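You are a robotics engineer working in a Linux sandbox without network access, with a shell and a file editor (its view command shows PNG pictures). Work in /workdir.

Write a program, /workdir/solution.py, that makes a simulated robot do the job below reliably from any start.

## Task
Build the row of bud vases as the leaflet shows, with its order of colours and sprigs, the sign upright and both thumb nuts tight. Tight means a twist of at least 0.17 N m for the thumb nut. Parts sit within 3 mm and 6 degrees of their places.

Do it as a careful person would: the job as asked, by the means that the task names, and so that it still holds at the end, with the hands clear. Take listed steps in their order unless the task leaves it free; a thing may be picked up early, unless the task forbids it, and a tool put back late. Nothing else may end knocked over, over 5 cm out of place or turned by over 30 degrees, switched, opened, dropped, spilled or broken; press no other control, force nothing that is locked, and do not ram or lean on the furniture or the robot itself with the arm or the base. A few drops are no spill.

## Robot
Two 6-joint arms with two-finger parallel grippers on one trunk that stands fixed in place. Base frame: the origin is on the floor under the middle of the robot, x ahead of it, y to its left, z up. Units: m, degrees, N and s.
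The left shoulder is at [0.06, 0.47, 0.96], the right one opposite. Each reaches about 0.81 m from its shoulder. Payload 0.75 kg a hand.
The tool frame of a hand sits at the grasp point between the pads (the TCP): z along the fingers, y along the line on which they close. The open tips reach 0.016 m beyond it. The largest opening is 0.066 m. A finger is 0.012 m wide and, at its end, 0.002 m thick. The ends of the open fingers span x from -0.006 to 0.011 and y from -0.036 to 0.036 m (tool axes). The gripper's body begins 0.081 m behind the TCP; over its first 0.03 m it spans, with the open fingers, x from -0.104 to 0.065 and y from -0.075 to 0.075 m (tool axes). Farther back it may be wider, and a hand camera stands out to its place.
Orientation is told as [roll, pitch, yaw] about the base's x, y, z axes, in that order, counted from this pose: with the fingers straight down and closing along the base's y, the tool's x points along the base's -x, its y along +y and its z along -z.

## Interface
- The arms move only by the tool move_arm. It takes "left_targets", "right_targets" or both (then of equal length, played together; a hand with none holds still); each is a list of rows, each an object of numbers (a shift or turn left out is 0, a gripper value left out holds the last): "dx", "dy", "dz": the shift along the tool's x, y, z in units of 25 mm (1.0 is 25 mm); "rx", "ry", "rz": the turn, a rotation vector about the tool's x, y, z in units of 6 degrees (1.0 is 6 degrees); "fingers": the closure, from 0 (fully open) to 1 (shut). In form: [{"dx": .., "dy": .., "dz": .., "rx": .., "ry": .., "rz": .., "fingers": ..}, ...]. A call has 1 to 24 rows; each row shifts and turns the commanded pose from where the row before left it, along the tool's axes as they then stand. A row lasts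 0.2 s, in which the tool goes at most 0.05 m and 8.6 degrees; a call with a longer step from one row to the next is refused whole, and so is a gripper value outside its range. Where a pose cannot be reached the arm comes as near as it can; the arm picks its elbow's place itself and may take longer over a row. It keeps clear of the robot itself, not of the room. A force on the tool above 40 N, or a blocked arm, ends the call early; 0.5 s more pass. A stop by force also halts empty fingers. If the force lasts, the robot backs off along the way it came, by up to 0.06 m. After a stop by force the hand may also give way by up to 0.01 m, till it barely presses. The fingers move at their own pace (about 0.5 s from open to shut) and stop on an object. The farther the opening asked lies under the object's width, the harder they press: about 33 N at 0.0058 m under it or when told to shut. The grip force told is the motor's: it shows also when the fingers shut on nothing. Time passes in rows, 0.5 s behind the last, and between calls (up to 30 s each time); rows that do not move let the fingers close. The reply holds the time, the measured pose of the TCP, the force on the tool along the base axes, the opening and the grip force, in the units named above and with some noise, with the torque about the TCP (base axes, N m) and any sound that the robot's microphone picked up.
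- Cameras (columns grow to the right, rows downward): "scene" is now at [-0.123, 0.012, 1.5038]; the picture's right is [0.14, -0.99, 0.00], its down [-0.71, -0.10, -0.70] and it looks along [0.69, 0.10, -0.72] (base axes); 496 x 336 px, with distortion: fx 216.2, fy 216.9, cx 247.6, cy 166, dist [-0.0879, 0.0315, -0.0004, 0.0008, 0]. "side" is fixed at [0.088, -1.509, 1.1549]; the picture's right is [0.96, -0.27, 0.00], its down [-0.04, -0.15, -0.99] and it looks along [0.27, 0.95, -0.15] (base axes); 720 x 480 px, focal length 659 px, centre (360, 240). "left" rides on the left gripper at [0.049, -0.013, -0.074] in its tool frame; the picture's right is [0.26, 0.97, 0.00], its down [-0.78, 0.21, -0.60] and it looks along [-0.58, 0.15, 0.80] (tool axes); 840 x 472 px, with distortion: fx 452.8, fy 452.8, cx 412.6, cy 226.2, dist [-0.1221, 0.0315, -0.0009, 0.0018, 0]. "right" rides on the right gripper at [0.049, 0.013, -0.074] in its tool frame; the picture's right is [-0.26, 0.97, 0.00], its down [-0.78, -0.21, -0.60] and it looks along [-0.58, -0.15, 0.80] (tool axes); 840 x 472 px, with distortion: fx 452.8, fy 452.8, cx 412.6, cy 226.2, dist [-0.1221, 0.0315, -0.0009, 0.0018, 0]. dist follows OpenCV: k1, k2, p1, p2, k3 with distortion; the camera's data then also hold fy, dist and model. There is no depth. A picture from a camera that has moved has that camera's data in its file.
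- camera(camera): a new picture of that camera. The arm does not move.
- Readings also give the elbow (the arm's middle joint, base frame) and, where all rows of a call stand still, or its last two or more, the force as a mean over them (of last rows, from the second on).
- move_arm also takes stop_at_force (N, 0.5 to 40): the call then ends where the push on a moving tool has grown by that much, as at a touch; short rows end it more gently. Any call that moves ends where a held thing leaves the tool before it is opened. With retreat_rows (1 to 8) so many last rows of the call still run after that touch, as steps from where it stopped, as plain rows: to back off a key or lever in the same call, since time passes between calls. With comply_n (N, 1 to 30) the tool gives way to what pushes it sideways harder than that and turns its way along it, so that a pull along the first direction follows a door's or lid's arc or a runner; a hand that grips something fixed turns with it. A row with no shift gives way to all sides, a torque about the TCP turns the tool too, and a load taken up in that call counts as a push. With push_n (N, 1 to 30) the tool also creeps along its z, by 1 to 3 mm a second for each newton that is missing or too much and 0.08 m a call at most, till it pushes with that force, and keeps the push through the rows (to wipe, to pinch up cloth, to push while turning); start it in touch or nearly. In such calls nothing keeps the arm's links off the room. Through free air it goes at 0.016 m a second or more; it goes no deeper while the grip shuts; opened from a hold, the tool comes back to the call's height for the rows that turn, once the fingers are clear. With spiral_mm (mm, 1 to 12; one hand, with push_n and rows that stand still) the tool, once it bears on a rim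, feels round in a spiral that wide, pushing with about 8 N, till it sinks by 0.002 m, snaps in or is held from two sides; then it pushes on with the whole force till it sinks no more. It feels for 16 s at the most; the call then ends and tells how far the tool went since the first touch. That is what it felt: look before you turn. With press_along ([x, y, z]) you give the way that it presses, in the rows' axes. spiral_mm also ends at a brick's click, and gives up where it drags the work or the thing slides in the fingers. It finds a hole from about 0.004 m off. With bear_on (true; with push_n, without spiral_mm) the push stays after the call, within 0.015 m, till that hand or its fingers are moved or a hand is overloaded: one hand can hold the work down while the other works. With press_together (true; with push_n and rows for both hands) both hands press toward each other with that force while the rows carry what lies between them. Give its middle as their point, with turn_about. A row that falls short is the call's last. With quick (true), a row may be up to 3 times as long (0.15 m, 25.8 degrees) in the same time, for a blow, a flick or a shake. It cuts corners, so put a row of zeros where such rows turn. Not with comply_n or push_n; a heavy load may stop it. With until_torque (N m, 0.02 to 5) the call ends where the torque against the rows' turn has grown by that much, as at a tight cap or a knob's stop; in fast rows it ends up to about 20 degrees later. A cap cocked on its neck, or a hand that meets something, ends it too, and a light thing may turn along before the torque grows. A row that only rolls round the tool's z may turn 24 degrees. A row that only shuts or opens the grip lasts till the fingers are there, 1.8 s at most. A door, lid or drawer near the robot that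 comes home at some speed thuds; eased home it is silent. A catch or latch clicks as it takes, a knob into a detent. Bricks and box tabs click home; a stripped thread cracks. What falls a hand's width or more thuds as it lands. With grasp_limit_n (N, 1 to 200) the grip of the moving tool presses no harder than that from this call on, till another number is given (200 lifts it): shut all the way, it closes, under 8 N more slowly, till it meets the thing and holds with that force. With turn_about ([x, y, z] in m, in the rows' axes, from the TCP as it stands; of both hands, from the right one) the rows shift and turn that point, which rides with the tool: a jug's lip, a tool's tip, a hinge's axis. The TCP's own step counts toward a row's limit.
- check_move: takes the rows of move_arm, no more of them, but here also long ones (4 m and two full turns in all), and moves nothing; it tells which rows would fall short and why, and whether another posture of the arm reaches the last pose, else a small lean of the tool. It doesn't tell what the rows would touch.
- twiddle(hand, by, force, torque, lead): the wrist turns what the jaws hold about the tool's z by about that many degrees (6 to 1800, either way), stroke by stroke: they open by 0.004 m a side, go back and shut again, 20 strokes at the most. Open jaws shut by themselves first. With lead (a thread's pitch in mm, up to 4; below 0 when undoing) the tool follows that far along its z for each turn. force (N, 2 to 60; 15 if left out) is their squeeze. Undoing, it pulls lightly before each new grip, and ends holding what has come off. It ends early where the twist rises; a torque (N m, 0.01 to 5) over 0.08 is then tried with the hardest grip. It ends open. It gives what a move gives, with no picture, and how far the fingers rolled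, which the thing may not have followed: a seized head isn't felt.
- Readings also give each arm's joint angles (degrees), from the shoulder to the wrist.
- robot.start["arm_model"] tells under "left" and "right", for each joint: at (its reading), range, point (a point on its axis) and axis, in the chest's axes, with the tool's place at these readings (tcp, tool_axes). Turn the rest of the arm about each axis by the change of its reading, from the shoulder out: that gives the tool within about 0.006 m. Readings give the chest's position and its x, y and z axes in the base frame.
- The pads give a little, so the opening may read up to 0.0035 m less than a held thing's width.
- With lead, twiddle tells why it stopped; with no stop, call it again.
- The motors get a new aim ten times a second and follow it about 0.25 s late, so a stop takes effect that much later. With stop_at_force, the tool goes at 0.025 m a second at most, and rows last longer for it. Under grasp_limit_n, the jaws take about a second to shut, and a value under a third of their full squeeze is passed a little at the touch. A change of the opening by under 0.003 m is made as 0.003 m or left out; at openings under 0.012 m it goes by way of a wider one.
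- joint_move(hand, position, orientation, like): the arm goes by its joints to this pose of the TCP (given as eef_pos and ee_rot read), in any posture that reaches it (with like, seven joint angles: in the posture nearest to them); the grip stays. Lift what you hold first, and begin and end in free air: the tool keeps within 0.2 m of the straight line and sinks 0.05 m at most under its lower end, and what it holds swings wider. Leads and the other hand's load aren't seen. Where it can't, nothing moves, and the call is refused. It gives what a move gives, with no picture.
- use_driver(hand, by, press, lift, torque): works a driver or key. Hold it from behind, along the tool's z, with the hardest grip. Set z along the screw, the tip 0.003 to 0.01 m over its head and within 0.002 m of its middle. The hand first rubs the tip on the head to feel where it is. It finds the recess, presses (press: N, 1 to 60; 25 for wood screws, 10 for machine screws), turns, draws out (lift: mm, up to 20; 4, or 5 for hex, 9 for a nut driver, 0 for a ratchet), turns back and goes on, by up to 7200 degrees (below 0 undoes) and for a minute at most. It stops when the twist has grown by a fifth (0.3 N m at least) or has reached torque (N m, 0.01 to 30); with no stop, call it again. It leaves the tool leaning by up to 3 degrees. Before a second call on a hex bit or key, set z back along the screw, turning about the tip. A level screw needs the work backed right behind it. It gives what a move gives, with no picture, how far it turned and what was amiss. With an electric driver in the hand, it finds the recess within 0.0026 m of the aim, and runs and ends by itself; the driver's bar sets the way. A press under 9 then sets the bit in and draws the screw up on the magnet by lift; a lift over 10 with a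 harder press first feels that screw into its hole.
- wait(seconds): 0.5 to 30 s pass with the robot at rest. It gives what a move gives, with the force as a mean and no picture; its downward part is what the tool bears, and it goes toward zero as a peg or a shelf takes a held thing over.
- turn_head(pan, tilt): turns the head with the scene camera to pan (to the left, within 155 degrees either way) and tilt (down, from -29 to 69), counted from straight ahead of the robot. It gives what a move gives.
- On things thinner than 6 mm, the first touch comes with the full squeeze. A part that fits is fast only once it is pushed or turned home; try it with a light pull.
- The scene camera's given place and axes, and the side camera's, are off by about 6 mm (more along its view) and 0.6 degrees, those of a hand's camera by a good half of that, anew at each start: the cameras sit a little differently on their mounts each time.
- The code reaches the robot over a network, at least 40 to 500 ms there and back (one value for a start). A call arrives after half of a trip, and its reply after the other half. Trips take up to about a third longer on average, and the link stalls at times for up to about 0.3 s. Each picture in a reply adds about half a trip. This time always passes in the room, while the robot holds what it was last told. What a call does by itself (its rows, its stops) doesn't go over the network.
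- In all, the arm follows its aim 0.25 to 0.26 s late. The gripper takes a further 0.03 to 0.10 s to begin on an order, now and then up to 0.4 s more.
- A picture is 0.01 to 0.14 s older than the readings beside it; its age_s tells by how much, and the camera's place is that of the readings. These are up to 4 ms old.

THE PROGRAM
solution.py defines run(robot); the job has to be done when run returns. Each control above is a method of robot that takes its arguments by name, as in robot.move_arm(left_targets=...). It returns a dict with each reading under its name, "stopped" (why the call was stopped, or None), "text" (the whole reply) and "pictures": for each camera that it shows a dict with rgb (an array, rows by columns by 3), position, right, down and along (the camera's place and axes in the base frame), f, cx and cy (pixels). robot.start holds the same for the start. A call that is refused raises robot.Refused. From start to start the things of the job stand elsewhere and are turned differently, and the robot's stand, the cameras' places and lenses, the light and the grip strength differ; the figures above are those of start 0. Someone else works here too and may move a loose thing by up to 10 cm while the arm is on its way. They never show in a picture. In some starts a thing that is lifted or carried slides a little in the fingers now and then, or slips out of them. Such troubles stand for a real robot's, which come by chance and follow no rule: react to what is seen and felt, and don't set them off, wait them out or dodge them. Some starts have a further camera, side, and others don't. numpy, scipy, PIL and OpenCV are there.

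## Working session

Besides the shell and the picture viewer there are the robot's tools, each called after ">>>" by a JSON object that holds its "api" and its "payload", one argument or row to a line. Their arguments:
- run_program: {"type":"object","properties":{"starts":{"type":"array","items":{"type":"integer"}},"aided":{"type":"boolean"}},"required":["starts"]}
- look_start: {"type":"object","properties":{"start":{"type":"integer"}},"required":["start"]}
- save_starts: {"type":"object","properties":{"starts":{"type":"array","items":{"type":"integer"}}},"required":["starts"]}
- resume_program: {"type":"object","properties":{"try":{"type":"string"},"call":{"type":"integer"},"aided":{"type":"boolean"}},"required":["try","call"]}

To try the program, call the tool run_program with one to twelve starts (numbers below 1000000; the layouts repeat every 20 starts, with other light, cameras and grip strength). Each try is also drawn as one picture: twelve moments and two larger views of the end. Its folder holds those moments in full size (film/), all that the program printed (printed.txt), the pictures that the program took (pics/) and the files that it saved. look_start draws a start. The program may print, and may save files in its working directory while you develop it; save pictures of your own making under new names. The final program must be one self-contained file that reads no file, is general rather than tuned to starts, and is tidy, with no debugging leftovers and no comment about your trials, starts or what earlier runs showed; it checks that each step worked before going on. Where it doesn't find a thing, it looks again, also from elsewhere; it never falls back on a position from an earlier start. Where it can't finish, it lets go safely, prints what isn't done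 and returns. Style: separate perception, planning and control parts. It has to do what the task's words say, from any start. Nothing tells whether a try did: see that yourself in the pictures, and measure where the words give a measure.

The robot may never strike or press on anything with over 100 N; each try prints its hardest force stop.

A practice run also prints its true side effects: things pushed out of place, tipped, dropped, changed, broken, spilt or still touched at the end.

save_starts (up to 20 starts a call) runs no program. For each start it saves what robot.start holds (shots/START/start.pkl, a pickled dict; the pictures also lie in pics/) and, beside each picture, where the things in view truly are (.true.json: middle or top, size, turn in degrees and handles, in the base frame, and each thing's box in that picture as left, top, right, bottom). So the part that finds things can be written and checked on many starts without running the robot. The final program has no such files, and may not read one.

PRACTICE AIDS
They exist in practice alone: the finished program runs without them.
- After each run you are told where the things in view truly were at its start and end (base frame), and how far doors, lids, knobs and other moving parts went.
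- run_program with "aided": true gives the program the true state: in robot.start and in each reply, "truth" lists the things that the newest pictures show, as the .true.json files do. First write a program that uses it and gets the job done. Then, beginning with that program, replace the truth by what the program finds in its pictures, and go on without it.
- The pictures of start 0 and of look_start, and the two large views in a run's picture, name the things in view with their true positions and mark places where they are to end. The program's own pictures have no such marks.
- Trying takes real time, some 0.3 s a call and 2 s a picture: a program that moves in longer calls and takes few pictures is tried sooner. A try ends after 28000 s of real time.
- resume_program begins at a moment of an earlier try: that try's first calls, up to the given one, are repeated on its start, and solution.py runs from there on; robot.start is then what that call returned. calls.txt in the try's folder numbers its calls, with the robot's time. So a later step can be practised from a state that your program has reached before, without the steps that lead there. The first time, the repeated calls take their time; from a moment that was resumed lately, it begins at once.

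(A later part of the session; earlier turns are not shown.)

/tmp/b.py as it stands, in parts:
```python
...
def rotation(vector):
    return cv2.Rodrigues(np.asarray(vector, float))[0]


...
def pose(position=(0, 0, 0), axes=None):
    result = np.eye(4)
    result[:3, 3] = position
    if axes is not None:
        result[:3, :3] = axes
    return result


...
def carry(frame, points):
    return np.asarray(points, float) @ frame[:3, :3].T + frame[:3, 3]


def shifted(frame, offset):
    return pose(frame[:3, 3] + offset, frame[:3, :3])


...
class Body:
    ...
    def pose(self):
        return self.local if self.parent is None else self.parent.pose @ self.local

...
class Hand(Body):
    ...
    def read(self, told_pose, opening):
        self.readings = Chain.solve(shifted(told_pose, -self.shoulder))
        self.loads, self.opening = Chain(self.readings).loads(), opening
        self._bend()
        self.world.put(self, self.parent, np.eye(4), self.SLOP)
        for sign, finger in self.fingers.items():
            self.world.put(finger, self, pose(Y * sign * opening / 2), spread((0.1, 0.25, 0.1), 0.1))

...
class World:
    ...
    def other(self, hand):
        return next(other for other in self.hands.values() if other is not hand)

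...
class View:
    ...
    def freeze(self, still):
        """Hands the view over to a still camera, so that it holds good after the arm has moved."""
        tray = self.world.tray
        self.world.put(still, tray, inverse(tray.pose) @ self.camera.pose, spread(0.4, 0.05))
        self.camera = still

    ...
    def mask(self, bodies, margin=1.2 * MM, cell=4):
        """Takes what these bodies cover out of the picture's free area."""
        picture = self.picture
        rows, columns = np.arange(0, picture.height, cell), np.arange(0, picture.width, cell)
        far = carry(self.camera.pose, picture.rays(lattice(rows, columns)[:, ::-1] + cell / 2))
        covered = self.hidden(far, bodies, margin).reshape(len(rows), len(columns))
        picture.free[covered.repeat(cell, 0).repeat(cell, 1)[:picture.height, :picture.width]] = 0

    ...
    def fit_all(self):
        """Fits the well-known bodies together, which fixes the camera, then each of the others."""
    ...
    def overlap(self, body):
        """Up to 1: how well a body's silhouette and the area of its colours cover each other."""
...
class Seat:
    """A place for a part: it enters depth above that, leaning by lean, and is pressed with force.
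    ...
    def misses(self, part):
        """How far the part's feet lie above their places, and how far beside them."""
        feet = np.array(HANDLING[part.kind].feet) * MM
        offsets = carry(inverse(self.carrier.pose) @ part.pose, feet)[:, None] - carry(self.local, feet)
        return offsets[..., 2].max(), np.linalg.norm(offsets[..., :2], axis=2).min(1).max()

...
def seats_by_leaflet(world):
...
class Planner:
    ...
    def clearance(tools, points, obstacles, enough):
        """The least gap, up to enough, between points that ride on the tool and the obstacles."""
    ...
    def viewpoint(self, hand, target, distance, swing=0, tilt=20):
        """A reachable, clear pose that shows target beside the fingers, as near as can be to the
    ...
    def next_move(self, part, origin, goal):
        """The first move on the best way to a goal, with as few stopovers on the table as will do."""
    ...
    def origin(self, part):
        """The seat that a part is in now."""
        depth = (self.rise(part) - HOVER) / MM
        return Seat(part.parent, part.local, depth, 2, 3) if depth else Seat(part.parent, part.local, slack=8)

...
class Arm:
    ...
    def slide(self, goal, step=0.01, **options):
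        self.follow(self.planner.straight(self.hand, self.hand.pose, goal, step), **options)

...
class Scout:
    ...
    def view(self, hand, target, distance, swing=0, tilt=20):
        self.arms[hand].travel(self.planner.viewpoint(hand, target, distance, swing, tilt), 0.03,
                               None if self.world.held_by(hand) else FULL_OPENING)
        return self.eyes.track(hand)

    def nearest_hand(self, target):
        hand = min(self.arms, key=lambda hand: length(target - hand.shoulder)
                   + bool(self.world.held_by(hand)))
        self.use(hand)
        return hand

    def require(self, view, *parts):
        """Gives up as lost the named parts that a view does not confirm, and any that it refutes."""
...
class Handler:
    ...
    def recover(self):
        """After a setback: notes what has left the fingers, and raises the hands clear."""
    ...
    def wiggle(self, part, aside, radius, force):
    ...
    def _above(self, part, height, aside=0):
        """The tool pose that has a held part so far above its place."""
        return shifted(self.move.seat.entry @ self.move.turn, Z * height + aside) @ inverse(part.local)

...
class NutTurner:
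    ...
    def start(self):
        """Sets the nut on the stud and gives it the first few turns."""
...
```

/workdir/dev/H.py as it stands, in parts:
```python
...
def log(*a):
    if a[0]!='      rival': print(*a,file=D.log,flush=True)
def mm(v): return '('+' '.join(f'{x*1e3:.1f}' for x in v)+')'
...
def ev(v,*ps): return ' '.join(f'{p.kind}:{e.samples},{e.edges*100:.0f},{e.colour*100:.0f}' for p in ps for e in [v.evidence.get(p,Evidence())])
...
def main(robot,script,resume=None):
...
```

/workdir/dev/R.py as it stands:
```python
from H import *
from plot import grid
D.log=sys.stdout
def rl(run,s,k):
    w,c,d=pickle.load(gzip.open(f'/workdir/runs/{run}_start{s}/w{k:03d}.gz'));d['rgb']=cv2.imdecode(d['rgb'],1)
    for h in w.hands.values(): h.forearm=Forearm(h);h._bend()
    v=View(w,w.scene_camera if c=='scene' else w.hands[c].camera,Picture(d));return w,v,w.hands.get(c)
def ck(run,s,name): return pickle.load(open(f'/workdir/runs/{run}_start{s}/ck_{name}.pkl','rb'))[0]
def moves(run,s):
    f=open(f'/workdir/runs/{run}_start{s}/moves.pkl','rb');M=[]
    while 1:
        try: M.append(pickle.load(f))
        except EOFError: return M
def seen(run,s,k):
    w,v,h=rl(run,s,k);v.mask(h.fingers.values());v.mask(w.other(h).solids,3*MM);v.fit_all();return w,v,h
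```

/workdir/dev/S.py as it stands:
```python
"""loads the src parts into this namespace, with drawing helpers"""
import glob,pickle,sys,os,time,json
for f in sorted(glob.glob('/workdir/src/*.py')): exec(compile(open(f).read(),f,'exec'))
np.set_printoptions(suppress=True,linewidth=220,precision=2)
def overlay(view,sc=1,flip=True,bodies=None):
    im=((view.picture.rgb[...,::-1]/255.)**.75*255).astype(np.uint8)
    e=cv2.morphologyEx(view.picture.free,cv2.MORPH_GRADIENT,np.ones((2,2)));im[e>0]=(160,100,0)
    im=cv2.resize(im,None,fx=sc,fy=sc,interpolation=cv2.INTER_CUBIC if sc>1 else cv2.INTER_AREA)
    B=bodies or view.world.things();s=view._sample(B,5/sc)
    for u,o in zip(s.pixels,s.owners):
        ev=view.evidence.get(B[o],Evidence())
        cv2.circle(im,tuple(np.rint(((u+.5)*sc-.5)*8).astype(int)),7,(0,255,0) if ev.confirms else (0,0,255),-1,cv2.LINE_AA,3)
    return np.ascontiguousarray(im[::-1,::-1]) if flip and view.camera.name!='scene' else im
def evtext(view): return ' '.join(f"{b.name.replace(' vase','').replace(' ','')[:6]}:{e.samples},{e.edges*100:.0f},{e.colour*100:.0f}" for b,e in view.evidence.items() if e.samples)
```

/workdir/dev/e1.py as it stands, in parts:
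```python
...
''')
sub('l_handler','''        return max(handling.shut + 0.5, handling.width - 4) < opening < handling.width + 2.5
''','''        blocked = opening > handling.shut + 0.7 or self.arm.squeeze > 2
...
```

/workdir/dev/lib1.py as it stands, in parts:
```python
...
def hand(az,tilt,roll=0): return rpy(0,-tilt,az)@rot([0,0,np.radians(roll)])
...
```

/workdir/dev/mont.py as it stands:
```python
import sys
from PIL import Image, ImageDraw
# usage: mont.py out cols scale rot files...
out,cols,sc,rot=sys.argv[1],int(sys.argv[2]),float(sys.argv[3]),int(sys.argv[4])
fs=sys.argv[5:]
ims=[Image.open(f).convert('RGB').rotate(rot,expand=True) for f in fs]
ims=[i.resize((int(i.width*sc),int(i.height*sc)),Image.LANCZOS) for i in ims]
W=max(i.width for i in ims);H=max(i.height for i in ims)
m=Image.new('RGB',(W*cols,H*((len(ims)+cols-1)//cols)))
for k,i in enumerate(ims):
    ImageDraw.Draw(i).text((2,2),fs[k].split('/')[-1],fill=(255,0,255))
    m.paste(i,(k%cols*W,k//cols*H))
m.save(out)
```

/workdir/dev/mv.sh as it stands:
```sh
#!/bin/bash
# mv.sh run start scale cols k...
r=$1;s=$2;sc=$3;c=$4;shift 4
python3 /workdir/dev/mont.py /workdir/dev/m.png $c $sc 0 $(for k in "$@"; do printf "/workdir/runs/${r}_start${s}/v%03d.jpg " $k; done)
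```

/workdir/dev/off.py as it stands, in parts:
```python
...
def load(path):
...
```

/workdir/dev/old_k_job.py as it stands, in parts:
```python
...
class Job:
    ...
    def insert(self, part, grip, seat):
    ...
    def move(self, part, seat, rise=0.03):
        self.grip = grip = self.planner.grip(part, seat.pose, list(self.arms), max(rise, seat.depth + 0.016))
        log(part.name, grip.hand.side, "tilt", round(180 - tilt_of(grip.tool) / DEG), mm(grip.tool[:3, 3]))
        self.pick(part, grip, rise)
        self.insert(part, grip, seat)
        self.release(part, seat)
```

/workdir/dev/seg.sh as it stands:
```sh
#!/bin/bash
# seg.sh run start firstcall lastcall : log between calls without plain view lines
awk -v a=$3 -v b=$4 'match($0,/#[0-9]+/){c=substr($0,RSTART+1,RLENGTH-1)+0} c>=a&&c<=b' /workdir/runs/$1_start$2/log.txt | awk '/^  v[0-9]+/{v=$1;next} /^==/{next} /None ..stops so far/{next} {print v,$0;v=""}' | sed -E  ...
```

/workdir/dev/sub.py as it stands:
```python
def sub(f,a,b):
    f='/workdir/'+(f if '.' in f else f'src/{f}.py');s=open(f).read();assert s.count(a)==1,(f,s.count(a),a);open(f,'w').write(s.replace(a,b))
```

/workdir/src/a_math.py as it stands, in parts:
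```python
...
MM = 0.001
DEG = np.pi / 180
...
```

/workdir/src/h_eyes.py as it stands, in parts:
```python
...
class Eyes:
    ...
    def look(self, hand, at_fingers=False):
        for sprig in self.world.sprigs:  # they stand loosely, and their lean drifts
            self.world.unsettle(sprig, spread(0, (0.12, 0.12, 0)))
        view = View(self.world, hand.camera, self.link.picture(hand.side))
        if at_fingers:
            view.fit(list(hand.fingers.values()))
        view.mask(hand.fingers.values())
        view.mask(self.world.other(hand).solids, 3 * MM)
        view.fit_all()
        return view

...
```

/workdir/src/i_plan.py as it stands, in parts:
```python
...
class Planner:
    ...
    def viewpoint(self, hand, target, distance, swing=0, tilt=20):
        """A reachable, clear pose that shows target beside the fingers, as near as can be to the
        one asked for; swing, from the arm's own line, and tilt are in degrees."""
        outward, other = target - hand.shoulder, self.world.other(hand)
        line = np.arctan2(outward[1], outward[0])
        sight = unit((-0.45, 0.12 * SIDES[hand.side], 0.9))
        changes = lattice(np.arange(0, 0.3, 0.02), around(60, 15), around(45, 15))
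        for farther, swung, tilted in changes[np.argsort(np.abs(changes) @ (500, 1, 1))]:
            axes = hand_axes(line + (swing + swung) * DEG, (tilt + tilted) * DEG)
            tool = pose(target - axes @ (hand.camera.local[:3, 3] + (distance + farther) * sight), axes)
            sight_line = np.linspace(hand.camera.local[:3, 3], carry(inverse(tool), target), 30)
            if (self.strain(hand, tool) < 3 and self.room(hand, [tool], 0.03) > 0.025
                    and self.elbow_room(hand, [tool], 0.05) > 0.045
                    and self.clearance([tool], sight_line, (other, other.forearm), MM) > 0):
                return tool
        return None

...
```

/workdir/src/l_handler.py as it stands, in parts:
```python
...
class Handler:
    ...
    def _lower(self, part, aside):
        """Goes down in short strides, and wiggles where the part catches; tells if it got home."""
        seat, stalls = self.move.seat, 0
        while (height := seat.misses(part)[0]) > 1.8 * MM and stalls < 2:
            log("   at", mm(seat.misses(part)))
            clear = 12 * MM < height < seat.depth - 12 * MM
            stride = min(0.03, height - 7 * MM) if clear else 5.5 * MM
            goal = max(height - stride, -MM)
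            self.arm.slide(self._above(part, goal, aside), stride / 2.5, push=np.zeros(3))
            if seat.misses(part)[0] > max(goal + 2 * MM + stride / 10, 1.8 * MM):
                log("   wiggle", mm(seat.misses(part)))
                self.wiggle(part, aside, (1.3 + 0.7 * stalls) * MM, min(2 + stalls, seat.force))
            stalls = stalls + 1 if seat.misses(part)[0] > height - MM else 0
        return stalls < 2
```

```bash
cd /workdir; grep -n -A6 "def platform_shape" src/*.py; grep -c . runs/037_start188/log.txt; bash dev/seg.sh 037 188 374 375; grep -E "^  v1(0[5-9]|1[0-9]|2[0-9])" runs/037_start188/log.txt | cut -c1-60 | tr '\n' ';'; bash dev/mv.sh 037 188 0.5 3 106 107 108 109 110 111; for s in 178 179 180 181 182 183 184 185 186 187 189; do awk '/sprig (left|right) tilt/{f=1} f&&/wiggle/{printf "%s%s ",$2,$3}' runs/037_start$s/log.txt; echo; done
```

```text
src/c_kinematics.py:53:def platform_shape():
src/c_kinematics.py-54-    shape = Shape().box(-60, 0, 480, 1300, 760, 840, ())
src/c_kinematics.py-55-    for y in (-470, 470):
src/c_kinematics.py-56-        shape.box(60, y, 170, 170, 840, 1000, ())
src/c_kinematics.py-57-    return shape
src/c_kinematics.py-58-
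src/c_kinematics.py-59-
658
 #374 move_arm stopped in row 4 (left hand): the held thing left the tool; 
 SETBACK start the left nut stopped in row 4 (left hand): the held thing left the tool 374
  v105 #373 l ;  v106 #383 r ;  v107 #387 l ;  v108 #390 l ;  v109 #393 l ;  v110 #396 l nut:87,13,8;  v111 #398 l ;  v112 #401 l ;  v113 #404 l nut:88,12,6;  v114 #407 l ;  v115 #409 l ;  v116 #412 l nut:87,15,6;  v117 #418 r ;  v118 #423 l ;  v119 #426 l nut:88,13,6;  v120 #429 l ;  v121 #432 l ;  v122 #437 r ;  v123 #439 r nut:44,33,48;  v124 #442 r nut:58,25,47;  v125 #444 r nut:91,33,48;  v126 #449 l ;  v127 #452 l nut:65,31,40;  v128 #455 l ;  v129 #457 l ;
(2.11.9) (2.11.8) (3.52.5) 
(3.21.6) (3.11.5) (2.81.1) (86.42.1) (86.42.6) (85.01.1) (56.05.8) (37.35.9) 


(6.40.9) (6.32.3) (6.21.4) (3.02.1) (2.91.9) (2.61.4) 

(87.71.1) (6.32.0) (4.32.8) (2.62.1) (2.71.5) 
(3.72.2) (1.90.8) (2.10.7) (2.01.8) (2.00.7) (2.02.2) (89.80.9) (2.42.3) (2.31.1) (2.41.5) 
(91.42.3) (2.72.2) (2.61.0) (2.72.3) (2.81.9) (2.72.4) 
(6.92.1) (6.83.5) (6.83.6) (3.01.3) (2.91.8) 
```

View /workdir/dev/m.png

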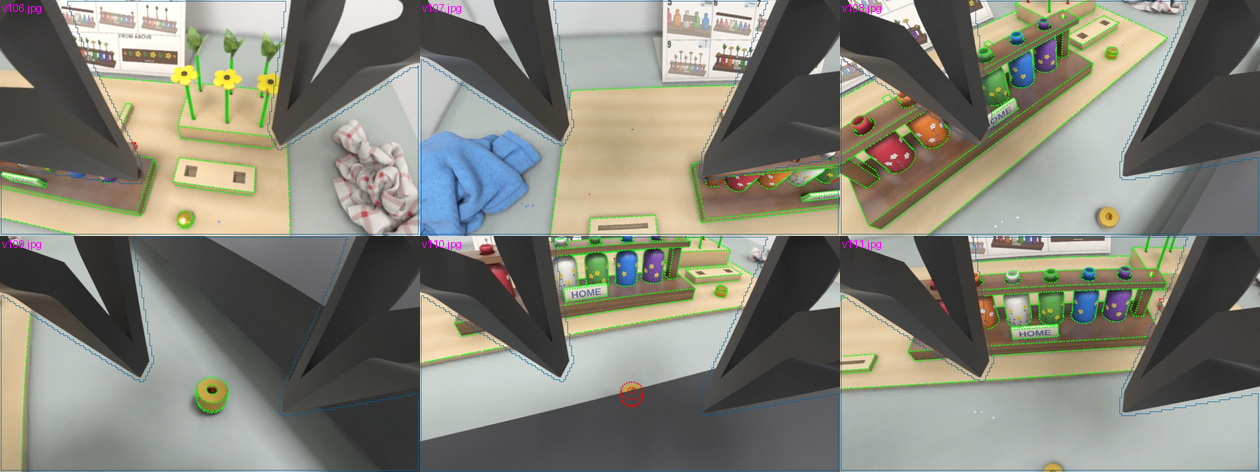

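```bash
cd /workdir/dev; cat > h1.py <<'E'
from sub import sub
sub('h_eyes','view.mask(self.world.other(hand).solids, 3 * MM)','view.mask([self.world.platform, *self.world.other(hand).solids], 3 * MM)')
sub('i_plan','''        outward, other = target - hand.shoulder, self.world.other(hand)
''','''        outward, other = target - hand.shoulder, self.world.other(hand)
        screens = other, other.forearm, self.world.platform
''')
sub('i_plan','self.clearance([tool], sight_line, (other, other.forearm), MM) > 0):','self.clearance([tool], sight_line, screens, 0.012) > 0.01):')
sub('l_handler','''        seat, stalls = self.move.seat, 0
''','''        seat, stalls, caught = self.move.seat, 0, False
''')
sub('l_handler','clear = 12 * MM < height < seat.depth - 12 * MM','clear = 12 * MM < height < seat.depth - 12 * MM and not caught')
sub('l_handler','''min(2 + stalls, seat.force))
''','''min(2 + stalls, seat.force))
                caught = caught or clear
''')
E
python3 h1.py
cat > h2.py <<'E'
from R import *
ims=[]
for k in (109,110,113,119):
    w,v,h=rl('037',188,k);v.mask(h.fingers.values());v.mask([w.platform,*w.other(h).solids],3*MM);v.fit_all()
    print(k,mm(w.nuts[0].middle),v.evidence.get(w.nuts[0]),mm(h.camera.position));ims.append(cv2.resize(overlay(v),None,fx=.7,fy=.7))
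cv2.imwrite('m.png',np.vstack([np.hstack(ims[:2]),np.hstack(ims[2:])]))
E
python3 h2.py
```

```text
109 (230.3 11.7 751.1) Evidence(samples=126, edges=0.7980127608863177, colour=0.7178775891323856) (288.1 102.1 895.9)
110 (230.3 11.7 751.1) Evidence(samples=0, edges=0.0, colour=0.5) (86.8 72.8 958.7)
113 (229.7 10.1 748.6) Evidence(samples=0, edges=0.0, colour=0.5) (86.0 72.1 956.2)
119 (230.1 11.8 751.1) Evidence(samples=0, edges=0.0, colour=0.5) (85.6 72.5 958.2)
```

View /workdir/dev/m.png

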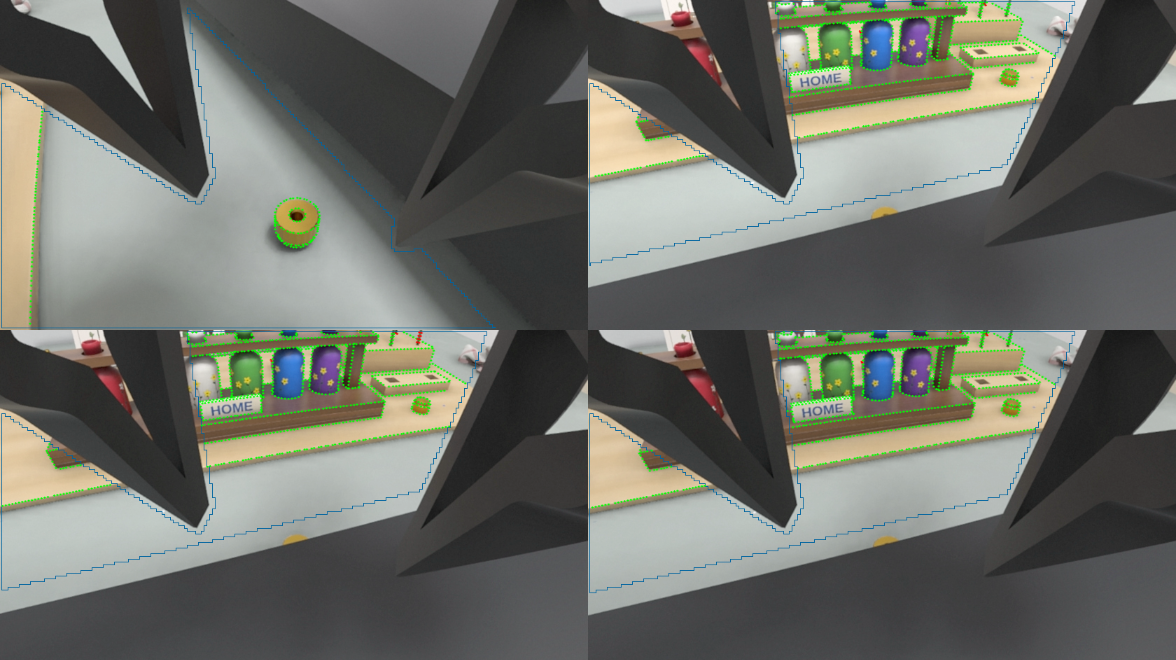

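```bash
cd /workdir/dev; cat > h3.py <<'E'
from R import *
w,v,h=seen('037',188,109);P=Planner(w);nut=w.nuts[0];print(mm(nut.middle),nut.pose[:3,2])
for sw in (-35,35,0):
    for hand in w.hands.values():
        t=P.viewpoint(hand,nut.middle,.18,sw,10);print(sw,hand.side,t is not None and mm(carry(t,hand.camera.local[:3,3])))
seats=seats_by_leaflet(w);home=seats[nut];stud=Seat(home.carrier,shifted(home.local,Z*6*MM),1.5,2,binds=True)
for i in range(5):
    t=time.time();m=P.next_move(nut,P.origin(nut),stud)
    if m is None: print('none');break
    tool=nut.pose@m.tool;print(m.hand.side,np.round(tool[:3,2],2),mm(tool[:3,3]),m.opening,round(m.cost,1),m.seat is stud,round(time.time()-t,1))
    if m.seat is stud: break
    w.put(nut,m.seat.carrier,m.seat.local@m.turn,np.zeros(6))
E
python3 h3.py
cat > h4.py <<'E'
from R import *
import re
def lifts(v,p):
    l0=p.local;o=[]
    for up in np.arange(-.01,.1,.005):
        p.local=l0@pose(Z*up);o.append(v.overlap(p))
    p.local=l0;return np.array(o)
for s,ks in ((180,range(204,211)),(182,None),(178,None)):
    n=len(glob.glob(f'/workdir/runs/037_start{s}/w*.gz'))
    for k in ks or range(n-4,n+1):
        w,v,h=seen('037',s,k)
        for i,p in enumerate(w.sprigs):
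            if p.known and p.parent in w.vases and v.evidence[p].samples>10 and (i==5 or k>=n-1):
                t=time.time();o=lifts(v,p);print(s,k,i,ev(v,p),'at0 %.2f best %.2f @%d'%(o[2],o.max(),o.argmax()*5-10),end=' | ')
        print()
print(time.time()-t)
E
python3 h4.py
```

```text
(230.3 11.7 751.1) [ 0. -0. -1.]
-35 left (289.9 102.5 894.7)
-35 right (103.3 -164.4 1038.2)
35 left (142.1 38.1 972.7)
35 right (258.6 -222.6 936.3)
0 left (147.9 145.2 958.5)
0 right (131.5 -154.1 1006.3)
left [-0.74 -0.19 -0.64] (235.9 13.2 765.1) 0.036000000000000004 23.0 False 24.2
left [ 0.    0.64 -0.77] (333.3 219.2 759.4) 0.036000000000000004 12.6 False 8.9
left [ 0.  0. -1.] (333.2 89.8 761.3) 0.036000000000000004 1.7 True 0.4


180 206 5 sprig:53,79,52 at0 0.25 best 0.69 @70 | 
180 207 5 sprig:50,83,46 at0 0.36 best 0.53 @65 | 
180 208 5 sprig:53,87,51 at0 0.25 best 0.69 @65 | 
180 209 0 sprig:27,78,76 at0 0.58 best 0.59 @-5 | 180 209 1 sprig:25,88,88 at0 0.66 best 0.66 @-10 | 180 209 2 sprig:21,85,85 at0 0.56 best 0.67 @-10 | 180 209 3 sprig:35,79,77 at0 0.77 best 0.77 @0 | 180 209 4 sprig:32,84,75 at0 0.71 best 0.71 @0 | 
180 210 1 sprig:23,89,90 at0 0.71 best 0.71 @-5 | 180 210 2 sprig:24,74,85 at0 0.56 best 0.57 @-5 | 180 210 3 sprig:29,83,71 at0 0.83 best 0.83 @0 | 180 210 4 sprig:33,76,75 at0 0.64 best 0.64 @0 | 180 210 5 sprig:40,86,54 at0 0.25 best 0.61 @60 | 

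182 196 5 sprig:84,77,41 at0 0.52 best 0.52 @0 | 
182 197 5 sprig:45,78,77 at0 0.71 best 0.71 @0 | 
182 198 0 sprig:28,78,77 at0 0.61 best 0.61 @0 | 182 198 1 sprig:24,81,85 at0 0.61 best 0.62 @-5 | 182 198 2 sprig:11,73,82 at0 0.61 best 0.69 @-10 | 182 198 3 sprig:34,81,76 at0 0.78 best 0.78 @0 | 182 198 4 sprig:33,81,75 at0 0.77 best 0.77 @0 | 
182 199 1 sprig:23,86,92 at0 0.70 best 0.73 @-5 | 182 199 2 sprig:25,77,86 at0 0.64 best 0.64 @-5 | 182 199 3 sprig:29,81,69 at0 0.73 best 0.73 @0 | 182 199 4 sprig:34,76,76 at0 0.74 best 0.74 @0 | 182 199 5 sprig:36,77,91 at0 0.74 best 0.74 @0 | 

178 206 5 sprig:75,70,49 at0 0.46 best 0.46 @0 | 
178 207 5 sprig:42,78,86 at0 0.77 best 0.77 @0 | 
178 208 0 sprig:28,86,76 at0 0.60 best 0.61 @-5 | 178 208 1 sprig:24,84,87 at0 0.65 best 0.69 @-10 | 178 208 2 sprig:22,84,80 at0 0.62 best 0.70 @-10 | 178 208 3 sprig:35,83,76 at0 0.71 best 0.71 @0 | 178 208 4 sprig:32,79,72 at0 0.74 best 0.74 @0 | 
178 209 0 sprig:12,89,86 at0 0.74 best 0.80 @-10 | 178 209 1 sprig:23,89,88 at0 0.69 best 0.70 @-5 | 178 209 2 sprig:27,75,85 at0 0.67 best 0.67 @0 | 178 209 3 sprig:30,86,74 at0 0.77 best 0.77 @0 | 178 209 4 sprig:34,73,76 at0 0.76 best 0.76 @0 | 178 209 5 sprig:36,78,89 at0 0.77 best 0.77 @0 | 
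0.32361268997192383
```

```bash
cd /workdir/dev; cat > h5.py <<'E'
from sub import sub
sub('g_view','''    def search(self, body, parent,''','''    def follow_head(self, part):
        """A stem's edges look alike at any height; its head tells how deep it stands in its vase."""
        if part.parent not in self.world.vases or self.evidence[part].samples < 20:
            return
        former = part.local

        def match(rise):
            part.local = former @ pose(Z * rise)
            return self.overlap(part) - 0.15 * (rise != 0)

        rises = np.arange(VASE_FLOOR, VASE_HEIGHT, 5) * MM - former[2, 3]
        part.local = former @ pose(Z * max((0, *rises), key=match))

    def search(self, body, parent,''')
sub('k_scout','''                return False
            view.freeze(still)''','''                return False
            view.follow_head(part)
            view.freeze(still)''')
sub('l_handler','''else [part]))
''','''else [part]))
            view.follow_head(part)
''')
sub('n_job','''            self.scout.require(self.scout.view(self.scout.nearest_hand(target), target, 0.3, 0, 15))
''','''            view = self.scout.view(self.scout.nearest_hand(target), target, 0.3, 0, 15)
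            self.scout.require(view)
            for sprig in self.world.sprigs:
                view.follow_head(sprig)
''')
E
python3 h5.py
cat > h6.py <<'E'
from R import *
import re
N=0
for d in sorted(glob.glob('/workdir/runs/037_start*')):
    s=d.split('start')[1];L=open(d+'/log.txt').read().split('\n');last=None;ks=[]
    for l in L:
        m=re.match(r'  v(\d+) ',l)
        if m: last=int(m[1])
        if l.startswith('   second') and 'sprig' in l: ks.append(last)
        if l.startswith('final'): ks+=[last-1,last]
        if l.startswith('examined') and 'sprig' in l: ks+=[last-2,last-1,last]
    for k in ks:
        w,v,h=seen('037',s,k)
        for i,p in enumerate(w.sprigs):
            if p.known and p.parent in w.vases:
                z=p.local[2,3];v.follow_head(p);N+=1
                if p.local[2,3]!=z: print(s,k,i,ev(v,p),round((p.local[2,3]-z)*1e3),flush=True)
print(N)
E
time python3 h6.py
```

```text
180 206 5 sprig:53,79,52 70
180 207 5 sprig:50,83,46 65
180 208 5 sprig:53,87,51 65
180 210 5 sprig:40,86,54 65
391
real	1m46.720s
user	2m24.498s
sys	0m0.405s
```

```bash
cd /workdir; cat > solution.py <<'E'
import sys; sys.path.insert(0,'/workdir/dev')
from H import *
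def go(j): j.handler.recover(); j.run()
def run(robot):
    s=os.getcwd().split('start')[-1].split('_')[0]
    main(robot,go,('037',{'180':'x863','188':'x374'}[s]))
E
sed -n 861,865p runs/037_start180/calls.txt | cut -c1-100
```

```text
861 2182.0 s move_arm
862 2185.4 s move_arm
863 2187.6 s move_arm
864 2189.6 s move_arm
865 2191.7 s move_arm
```

>>> {"api": "resume_program", "payload": {
  "try": "037_start180",
  "call": 863
}}

```text
start 180: the program ran to its end; ended at 2410 s after 77 calls; force stops 0; side effects: none; picture: runs/038_start180/film.png
truly, at the start (base frame, m): vase stand base middle [0.457, 0.022, 0.761], turned -90.0 degrees; square post middle [0.492, -0.243, 0.799], turned -90.0 degrees; square post middle [0.492, -0.323, 0.799], turned -90.0 degrees; red bud vase middle [0.582, 0.277, 0.796], turned -90.0 degrees; money plant sprig middle [0.656, -0.235, 0.835], turned -90.0 degrees; orange bud vase middle [0.497, 0.277, 0.796], turned -40.0 degrees; yellow silk flower middle [0.58, -0.231, 0.824], turned -90.0 degrees; white bud vase middle [0.582, 0.342, 0.796], turned 10.0 degrees; money plant sprig middle [0.656, -0.295, 0.835], turned -90.0 degrees; green bud vase middle [0.497, 0.407, 0.796], turned 60.0 degrees; yellow silk flower middle [0.58, -0.291, 0.824], turned -90.0 degrees; blue bud vase middle [0.582, 0.407, 0.796], turned 110.0 degrees; money plant sprig middle [0.656, -0.355, 0.835], turned -90.0 degrees; purple bud vase middle [0.497, 0.342, 0.796], turned 160.0 degrees; yellow silk flower middle [0.58, -0.351, 0.824], turned -90.0 degrees; neck rail middle [0.587, 0.022, 0.768], turned -90.0 degrees
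truly, at the end (base frame, m): vase stand base middle [0.456, 0.023, 0.761], turned -90.0 degrees; square post middle [0.468, 0.201, 0.805], turned 89.0 degrees; square post middle [0.468, -0.154, 0.805], turned -92.0 degrees; red bud vase middle [0.468, 0.158, 0.811], turned -132.0 degrees; money plant sprig middle [0.474, -0.061, 0.856], turned -52.0 degrees; orange bud vase middle [0.468, 0.104, 0.811], turned -60.0 degrees; yellow silk flower middle [0.469, -0.11, 0.845], turned 16.0 degrees; white bud vase middle [0.467, 0.051, 0.811], turned -36.0 degrees; money plant sprig middle [0.471, 0.044, 0.856], turned -87.0 degrees; green bud vase middle [0.467, -0.004, 0.811], turned 47.0 degrees; yellow silk flower middle [0.47, -0.004, 0.845], turned 160.0 degrees; blue bud vase middle [0.467, -0.057, 0.811], turned 81.0 degrees; money plant sprig middle [0.466, 0.15, 0.856], turned -131.0 degrees; purple bud vase middle [0.468, -0.113, 0.811], turned -166.0 degrees; yellow silk flower middle [0.469, 0.101, 0.845], turned -169.0 degrees; neck rail middle [0.468, 0.023, 0.843], turned -90.0 degrees
done
```

>>> {"api": "resume_program", "payload": {
  "try": "037_start188",
  "call": 374
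}}

```text
start 188: the program ran to its end; ended at 2329 s after 570 calls; force stops 0; side effects: none; picture: runs/039_start188/film.png
truly, at the start (base frame, m): vase stand base middle [0.457, 0.022, 0.761], turned -90.0 degrees; square post middle [0.492, -0.243, 0.799], turned -90.0 degrees; square post middle [0.492, -0.323, 0.799], turned -90.0 degrees; red bud vase middle [0.582, 0.277, 0.796], turned -90.0 degrees; money plant sprig middle [0.656, -0.235, 0.835], turned -90.0 degrees; orange bud vase middle [0.497, 0.277, 0.796], turned -40.0 degrees; yellow silk flower middle [0.58, -0.231, 0.824], turned -90.0 degrees; white bud vase middle [0.582, 0.342, 0.796], turned 10.0 degrees; money plant sprig middle [0.656, -0.295, 0.835], turned -90.0 degrees; green bud vase middle [0.497, 0.407, 0.796], turned 60.0 degrees; yellow silk flower middle [0.58, -0.291, 0.824], turned -90.0 degrees; blue bud vase middle [0.582, 0.407, 0.796], turned 110.0 degrees; money plant sprig middle [0.656, -0.355, 0.835], turned -90.0 degrees; purple bud vase middle [0.497, 0.342, 0.796], turned 160.0 degrees; yellow silk flower middle [0.58, -0.351, 0.824], turned -90.0 degrees; neck rail middle [0.587, 0.022, 0.768], turned -90.0 degrees
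truly, at the end (base frame, m): vase stand base middle [0.455, 0.023, 0.761], turned -90.0 degrees; square post middle [0.468, 0.2, 0.805], turned 88.0 degrees; square post middle [0.467, -0.155, 0.805], turned -92.0 degrees; red bud vase middle [0.468, 0.157, 0.811], turned -134.0 degrees; money plant sprig middle [0.459, -0.058, 0.856], turned 160.0 degrees; orange bud vase middle [0.467, 0.104, 0.811], turned -60.0 degrees; yellow silk flower middle [0.465, -0.111, 0.845], turned -72.0 degrees; white bud vase middle [0.468, 0.049, 0.811], turned -36.0 degrees; money plant sprig middle [0.465, 0.042, 0.856], turned -145.0 degrees; green bud vase middle [0.467, -0.004, 0.811], turned -20.0 degrees; yellow silk flower middle [0.468, -0.007, 0.845], turned 164.0 degrees; blue bud vase middle [0.467, -0.059, 0.811], turned 98.0 degrees; money plant sprig middle [0.466, 0.15, 0.856], turned -131.0 degrees; purple bud vase middle [0.468, -0.112, 0.811], turned -170.0 degrees; yellow silk flower middle [0.47, 0.104, 0.845], turned -169.0 degrees; neck rail middle [0.468, 0.022, 0.843], turned -90.0 degrees
a nut is tight: it took 0.26 N m
a nut is tight: it took 0.22 N m
done
```

```bash
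cd /workdir; cp src/* dev/snap/036/; grep "== s10" runs/037_start182/log.txt; cat > dev/nutx.py <<'E'
import sys; sys.path.insert(0,'/workdir/dev')
from H import *
def go(j):
    t=j.steps[0][1].__self__;off=json.load(open('/workdir/dev/off.json'));true=t.stud.local
    t.stud.local=shifted(true,np.r_[off,0]*MM)
    try: t.start();print('CAUGHT')
    except Setback as e: print('SETBACK',e)
def run(robot): main(robot,go,('037','s10'))
E
cp dev/nutx.py solution.py; echo '[3,0]' > dev/off.json
```

```text
== s10 call 437 t 976.7
```

>>> {"api": "resume_program", "payload": {
  "try": "037_start182",
  "call": 437
}}

```text
start 182: the program ran to its end; ended at 1105 s after 47 calls; force stops 0; side effects: none; picture: runs/040_start182/film.png
truly, at the start (base frame, m): vase stand base middle [0.457, 0.022, 0.761], turned -90.0 degrees; square post middle [0.492, -0.243, 0.799], turned -90.0 degrees; square post middle [0.492, -0.323, 0.799], turned -90.0 degrees; red bud vase middle [0.582, 0.277, 0.796], turned -90.0 degrees; money plant sprig middle [0.656, -0.235, 0.835], turned -90.0 degrees; orange bud vase middle [0.497, 0.277, 0.796], turned -40.0 degrees; yellow silk flower middle [0.58, -0.231, 0.824], turned -90.0 degrees; white bud vase middle [0.582, 0.342, 0.796], turned 10.0 degrees; money plant sprig middle [0.656, -0.295, 0.835], turned -90.0 degrees; green bud vase middle [0.497, 0.407, 0.796], turned 60.0 degrees; yellow silk flower middle [0.58, -0.291, 0.824], turned -90.0 degrees; blue bud vase middle [0.582, 0.407, 0.796], turned 110.0 degrees; money plant sprig middle [0.656, -0.355, 0.835], turned -90.0 degrees; purple bud vase middle [0.497, 0.342, 0.796], turned 160.0 degrees; yellow silk flower middle [0.58, -0.351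, 0.824], turned -90.0 degrees; neck rail middle [0.587, 0.022, 0.768], turned -90.0 degrees
truly, at the end (base frame, m): vase stand base middle [0.458, 0.022, 0.761], turned -90.0 degrees; square post middle [0.47, 0.199, 0.805], turned 90.0 degrees; square post middle [0.469, -0.155, 0.805], turned -90.0 degrees; red bud vase middle [0.469, 0.158, 0.811], turned -126.0 degrees; money plant sprig middle [0.656, -0.235, 0.835], turned -90.0 degrees; orange bud vase middle [0.471, 0.104, 0.811], turned -56.0 degrees; yellow silk flower middle [0.58, -0.23, 0.824], turned -90.0 degrees; white bud vase middle [0.47, 0.049, 0.811], turned -22.0 degrees; money plant sprig middle [0.656, -0.295, 0.835], turned -90.0 degrees; green bud vase middle [0.47, -0.004, 0.811], turned 51.0 degrees; yellow silk flower middle [0.58, -0.29, 0.824], turned -90.0 degrees; blue bud vase middle [0.47, -0.058, 0.811], turned 96.0 degrees; money plant sprig middle [0.656, -0.355, 0.835], turned -90.0 degrees; purple bud vase middle [0.47, -0.113, 0.811], turned -173.0 degrees; yellow silk flower middle [0.58, -0.35, 0.824], turned -90.0 degrees; neck rail middle [0.468, 0.023, 0.843], turned -90.0 degrees
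SETBACK the fingers did not close on the nut
```

```bash
cd /workdir; bash dev/seg.sh 040 182 0 2000 150 | tail -22; echo '[0,4.5]' > dev/off.json
```

```text
 nut right tilt 0 (-1.7 -1.0 9.5) (415.6 -251.8 747.6) 
v115 hold 0.0221 (-0.1 -0.5 -0.6)(0.1 0.0 0.4) nut:108,76,43 post:0,0,50
v116 hold 0.0221 (-0.1 -0.6 -0.6)(0.1 0.1 0.4) nut:107,78,40 post:0,0,50
v117 hold 0.0221 (-0.1 -0.6 -0.6)(0.2 0.2 0.4) nut:107,75,31 post:12,22,50
v118 hold 0.0221 (0.7 -0.5 -0.9)(0.2 0.7 0.4) nut:12,81,50 post:47,79,38
 at (4.0 0.7)
v119 hold 0.0218 (0.4 -0.5 -1.1)(0.2 1.0 0.4) nut:104,76,33 post:12,48,50
 in (1.3 1.7)
 on stud (1.8 1.3)
v120 stroke (6.0 3.0) (1.1 -0.3 17.5) 0.023 rail (11.2 -1.1 88.8)(0.0 0.2 0.2)
v121 stroke (6.0 3.0) (0.5 -0.6 20.1) 0.0 rail (10.6 0.4 88.8)(0.0 0.2 0.0)
 end call 484 t 1104.7
```

```bash
cd /workdir; for d in runs/037_start* runs/039*; do awk '/^   in /{a=$0} /on stud/{printf "%s %s |",a,$0}' $d/log.txt | tr -s ' '; echo; done
```

```text
 in (0.8 0.7) on stud (0.5 0.4) | in (0.2 0.7) on stud (0.3 0.8) |
 in (0.5 1.3) on stud (0.5 0.6) | in (1.7 1.8) on stud (1.7 1.5) |
 in (0.5 1.5) on stud (0.6 1.0) | in (0.2 1.0) on stud (0.3 0.7) |
 in (0.4 1.6) on stud (0.2 1.2) | in (0.3 0.6) on stud (0.2 0.9) |
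 in (0.4 0.8) on stud (0.4 0.9) | in (0.7 0.3) on stud (0.9 0.6) |
 in (0.7 0.5) on stud (0.6 0.6) | in (0.2 0.6) on stud (0.2 1.6) |
 in (0.2 1.2) on stud (0.3 0.6) | in (1.1 0.4) on stud (0.9 0.6) |
 in (0.8 0.8) on stud (0.8 0.1) | in (0.7 0.8) on stud (1.1 1.5) |
 in (1.0 3.0) on stud (0.6 0.1) | in (0.0 0.6) on stud (0.1 1.0) |
 in (1.1 2.0) on stud (1.0 0.8) | in (1.0 0.1) on stud (1.0 0.6) |

 in (1.1 0.7) on stud (1.1 0.4) | in (0.2 0.4) on stud (-0.6 1.2) |
 in (0.2 0.9) on stud (-0.0 1.1) | in (1.0 2.0) on stud (1.2 0.8) |
```

```bash
cd /workdir/dev; cat > h7.py <<'E'
from sub import sub
sub('m_nuts','''            self.handler.wiggle(self.nut, 0, 1.3 * MM, 2)
''','''            self._feel_for_thread()
''')
sub('m_nuts','''    def _approach(self):
''','''    def _feel_for_thread(self):
        """A nut that stands high may be on the stud's rim. Sliding drags the post along, so it hops."""
        for aside in (0, *(rotation(Z * turn * DEG) @ X * 1.7 * MM for turn in range(0, 720, 144))):
            if self.stud.misses(self.nut)[0] > 0.8 * MM:
                self.handler.hop(self.nut, aside)
                log("   hop", mm(self.stud.misses(self.nut)))
        self.handler.wiggle(self.nut, 0, 1.3 * MM, 2)

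    def _approach(self):
''')
sub('l_handler','''    def _fetch(self, part, seat):
''','''    def hop(self, part, aside):
        for height in (3.5 * MM, -MM):
            self.arm.slide(self._above(part, height, aside), 1.5 * MM, push=np.zeros(3))

    def _fetch(self, part, seat):
''')
E
python3 h7.py; echo '[3,0]' > off.json
```

```text
(no output)
```

>>> {"api": "resume_program", "payload": {
  "try": "037_start182",
  "call": 437
}}

```text
start 182: the program ran to its end; ended at 1170 s after 69 calls; force stops 0; side effects: none; picture: runs/041_start182/film.png
truly, at the start (base frame, m): vase stand base middle [0.457, 0.022, 0.761], turned -90.0 degrees; square post middle [0.492, -0.243, 0.799], turned -90.0 degrees; square post middle [0.492, -0.323, 0.799], turned -90.0 degrees; red bud vase middle [0.582, 0.277, 0.796], turned -90.0 degrees; money plant sprig middle [0.656, -0.235, 0.835], turned -90.0 degrees; orange bud vase middle [0.497, 0.277, 0.796], turned -40.0 degrees; yellow silk flower middle [0.58, -0.231, 0.824], turned -90.0 degrees; white bud vase middle [0.582, 0.342, 0.796], turned 10.0 degrees; money plant sprig middle [0.656, -0.295, 0.835], turned -90.0 degrees; green bud vase middle [0.497, 0.407, 0.796], turned 60.0 degrees; yellow silk flower middle [0.58, -0.291, 0.824], turned -90.0 degrees; blue bud vase middle [0.582, 0.407, 0.796], turned 110.0 degrees; money plant sprig middle [0.656, -0.355, 0.835], turned -90.0 degrees; purple bud vase middle [0.497, 0.342, 0.796], turned 160.0 degrees; yellow silk flower middle [0.58, -0.351, 0.824], turned -90.0 degrees; neck rail middle [0.587, 0.022, 0.768], turned -90.0 degrees
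truly, at the end (base frame, m): vase stand base middle [0.458, 0.022, 0.761], turned -90.0 degrees; square post middle [0.47, 0.199, 0.805], turned 89.0 degrees; square post middle [0.47, -0.155, 0.805], turned -92.0 degrees; red bud vase middle [0.469, 0.158, 0.811], turned -126.0 degrees; money plant sprig middle [0.656, -0.235, 0.835], turned -90.0 degrees; orange bud vase middle [0.471, 0.103, 0.811], turned -55.0 degrees; yellow silk flower middle [0.58, -0.23, 0.824], turned -90.0 degrees; white bud vase middle [0.47, 0.049, 0.811], turned -22.0 degrees; money plant sprig middle [0.656, -0.295, 0.835], turned -90.0 degrees; green bud vase middle [0.47, -0.004, 0.811], turned 50.0 degrees; yellow silk flower middle [0.58, -0.29, 0.824], turned -90.0 degrees; blue bud vase middle [0.471, -0.058, 0.811], turned 95.0 degrees; money plant sprig middle [0.656, -0.355, 0.835], turned -90.0 degrees; purple bud vase middle [0.47, -0.113, 0.811], turned -172.0 degrees; yellow silk flower middle [0.58, -0.35, 0.824], turned -90.0 degrees; neck rail middle [0.47, 0.022, 0.843], turned -90.0 degrees
CAUGHT
```

```bash
cd /workdir; bash dev/seg.sh 041 182 0 2000 110 | tail -n +6; echo '[-1,-2.8]' > dev/off.json
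```

```text
 at (3.7 0.2)
v119 hold 0.0224 (0.8 -0.5 0.7)(0.1 0.2 0.2) nut:110,76,33 post:10,50,50
 in (1.9 1.9)
 hop (1.6 1.7)
 hop (1.6 3.7)
 hop (0.3 2.1)
 on stud (0.5 1.7)
v120 stroke (6.5 1.3) (1.0 -0.2 20.0) 0.0228 rail (11.7 1.0 88.8)(0.0 0.2 0.0)
v121 stroke (5.5 1.1) (-0.5 0.3 21.3) 0.023 rail (12.2 -0.9 88.8)(0.0 0.2 0.2)
v122 stroke (4.3 0.9) (2.1 0.9 20.0) 0.0218 rail (12.1 -0.7 88.8)(0.0 0.2 0.2)
v124 gap (3.5 0.6)
 end call 506 t 1169.2
```

>>> {"api": "resume_program", "payload": {
  "try": "037_start182",
  "call": 437
}}

```text
start 182: the program ran to its end; ended at 1097 s after 54 calls; force stops 0; side effects: none; picture: runs/042_start182/film.png
truly, at the start (base frame, m): vase stand base middle [0.457, 0.022, 0.761], turned -90.0 degrees; square post middle [0.492, -0.243, 0.799], turned -90.0 degrees; square post middle [0.492, -0.323, 0.799], turned -90.0 degrees; red bud vase middle [0.582, 0.277, 0.796], turned -90.0 degrees; money plant sprig middle [0.656, -0.235, 0.835], turned -90.0 degrees; orange bud vase middle [0.497, 0.277, 0.796], turned -40.0 degrees; yellow silk flower middle [0.58, -0.231, 0.824], turned -90.0 degrees; white bud vase middle [0.582, 0.342, 0.796], turned 10.0 degrees; money plant sprig middle [0.656, -0.295, 0.835], turned -90.0 degrees; green bud vase middle [0.497, 0.407, 0.796], turned 60.0 degrees; yellow silk flower middle [0.58, -0.291, 0.824], turned -90.0 degrees; blue bud vase middle [0.582, 0.407, 0.796], turned 110.0 degrees; money plant sprig middle [0.656, -0.355, 0.835], turned -90.0 degrees; purple bud vase middle [0.497, 0.342, 0.796], turned 160.0 degrees; yellow silk flower middle [0.58, -0.351, 0.824], turned -90.0 degrees; neck rail middle [0.587, 0.022, 0.768], turned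 -90.0 degrees
truly, at the end (base frame, m): vase stand base middle [0.458, 0.022, 0.761], turned -90.0 degrees; square post middle [0.47, 0.199, 0.805], turned 90.0 degrees; square post middle [0.469, -0.155, 0.805], turned -90.0 degrees; red bud vase middle [0.469, 0.157, 0.811], turned -126.0 degrees; money plant sprig middle [0.656, -0.235, 0.835], turned -90.0 degrees; orange bud vase middle [0.471, 0.103, 0.811], turned -56.0 degrees; yellow silk flower middle [0.58, -0.23, 0.824], turned -90.0 degrees; white bud vase middle [0.469, 0.049, 0.811], turned -22.0 degrees; money plant sprig middle [0.656, -0.295, 0.835], turned -90.0 degrees; green bud vase middle [0.469, -0.004, 0.811], turned 50.0 degrees; yellow silk flower middle [0.58, -0.29, 0.824], turned -90.0 degrees; blue bud vase middle [0.47, -0.058, 0.811], turned 95.0 degrees; money plant sprig middle [0.656, -0.355, 0.835], turned -90.0 degrees; purple bud vase middle [0.47, -0.113, 0.811], turned -172.0 degrees; yellow silk flower middle [0.58, -0.35, 0.824], turned -90.0 degrees; neck rail middle [0.469, 0.023, 0.843], turned -90.0 degrees
SETBACK the fingers did not close on the nut
```

```bash
cd /workdir; bash dev/seg.sh 042 182 0 2000 110 | tail -n +6
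```

```text
 at (4.8 0.8)
v119 hold 0.0219 (0.0 -0.5 -0.7)(-0.0 0.4 -0.1) nut:106,77,32 post:15,55,53
 in (1.6 1.1)
 hop (1.4 0.6)
 hop (1.8 2.2)
 hop (1.4 1.9)
 hop (1.4 1.5)
 hop (1.7 3.1)
 hop (1.4 0.9)
 on stud (1.4 0.9)
 #482 move_arm None {'heard': 'thud'}
v120 stroke (6.0 3.0) (0.7 -0.5 20.2) 0.0 rail (11.1 0.7 88.8)(0.0 0.2 -0.0)
 end call 491 t 1097.2
```

```bash
cd /workdir/dev; cat > h8.py <<'E'
from sub import sub
sub('m_nuts','''        for aside in (0, *(rotation(Z * turn * DEG) @ X * 1.7 * MM for turn in range(0, 720, 144))):
            if self.stud.misses(self.nut)[0] > 0.8 * MM:
                self.handler.hop(self.nut, aside)
                log("   hop", mm(self.stud.misses(self.nut)))
''','''        for k in range(14):
            if self.stud.misses(self.nut)[0] < (0.8 + 0.03 * k) * MM:
                break
            self.handler.hop(self.nut, spiral(k) * MM)
            log("   hop", mm(self.stud.misses(self.nut)))
''')
sub('l_handler','aside = rotation(Z * attempt * 2.4) @ X * 0.5 * MM * np.sqrt(max(attempt - 1, 0))','aside = spiral(max(attempt - 1, 0)) * 0.5 * MM')
sub('a_math','''def around(reach, step):''','''def spiral(k):
    """The k-th of a run of level points that fill the plane evenly, from the middle outward."""
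    return rotation(Z * k * 2.4) @ X * np.sqrt(k)


def around(reach, step):''')
E
python3 h8.py; cat off.json; tail -5 ../src/a_math.py | cat -A | tail -3
```

```text
[-1,-2.8]
    return np.arange(-count, count + 1) * step$
$
$
```

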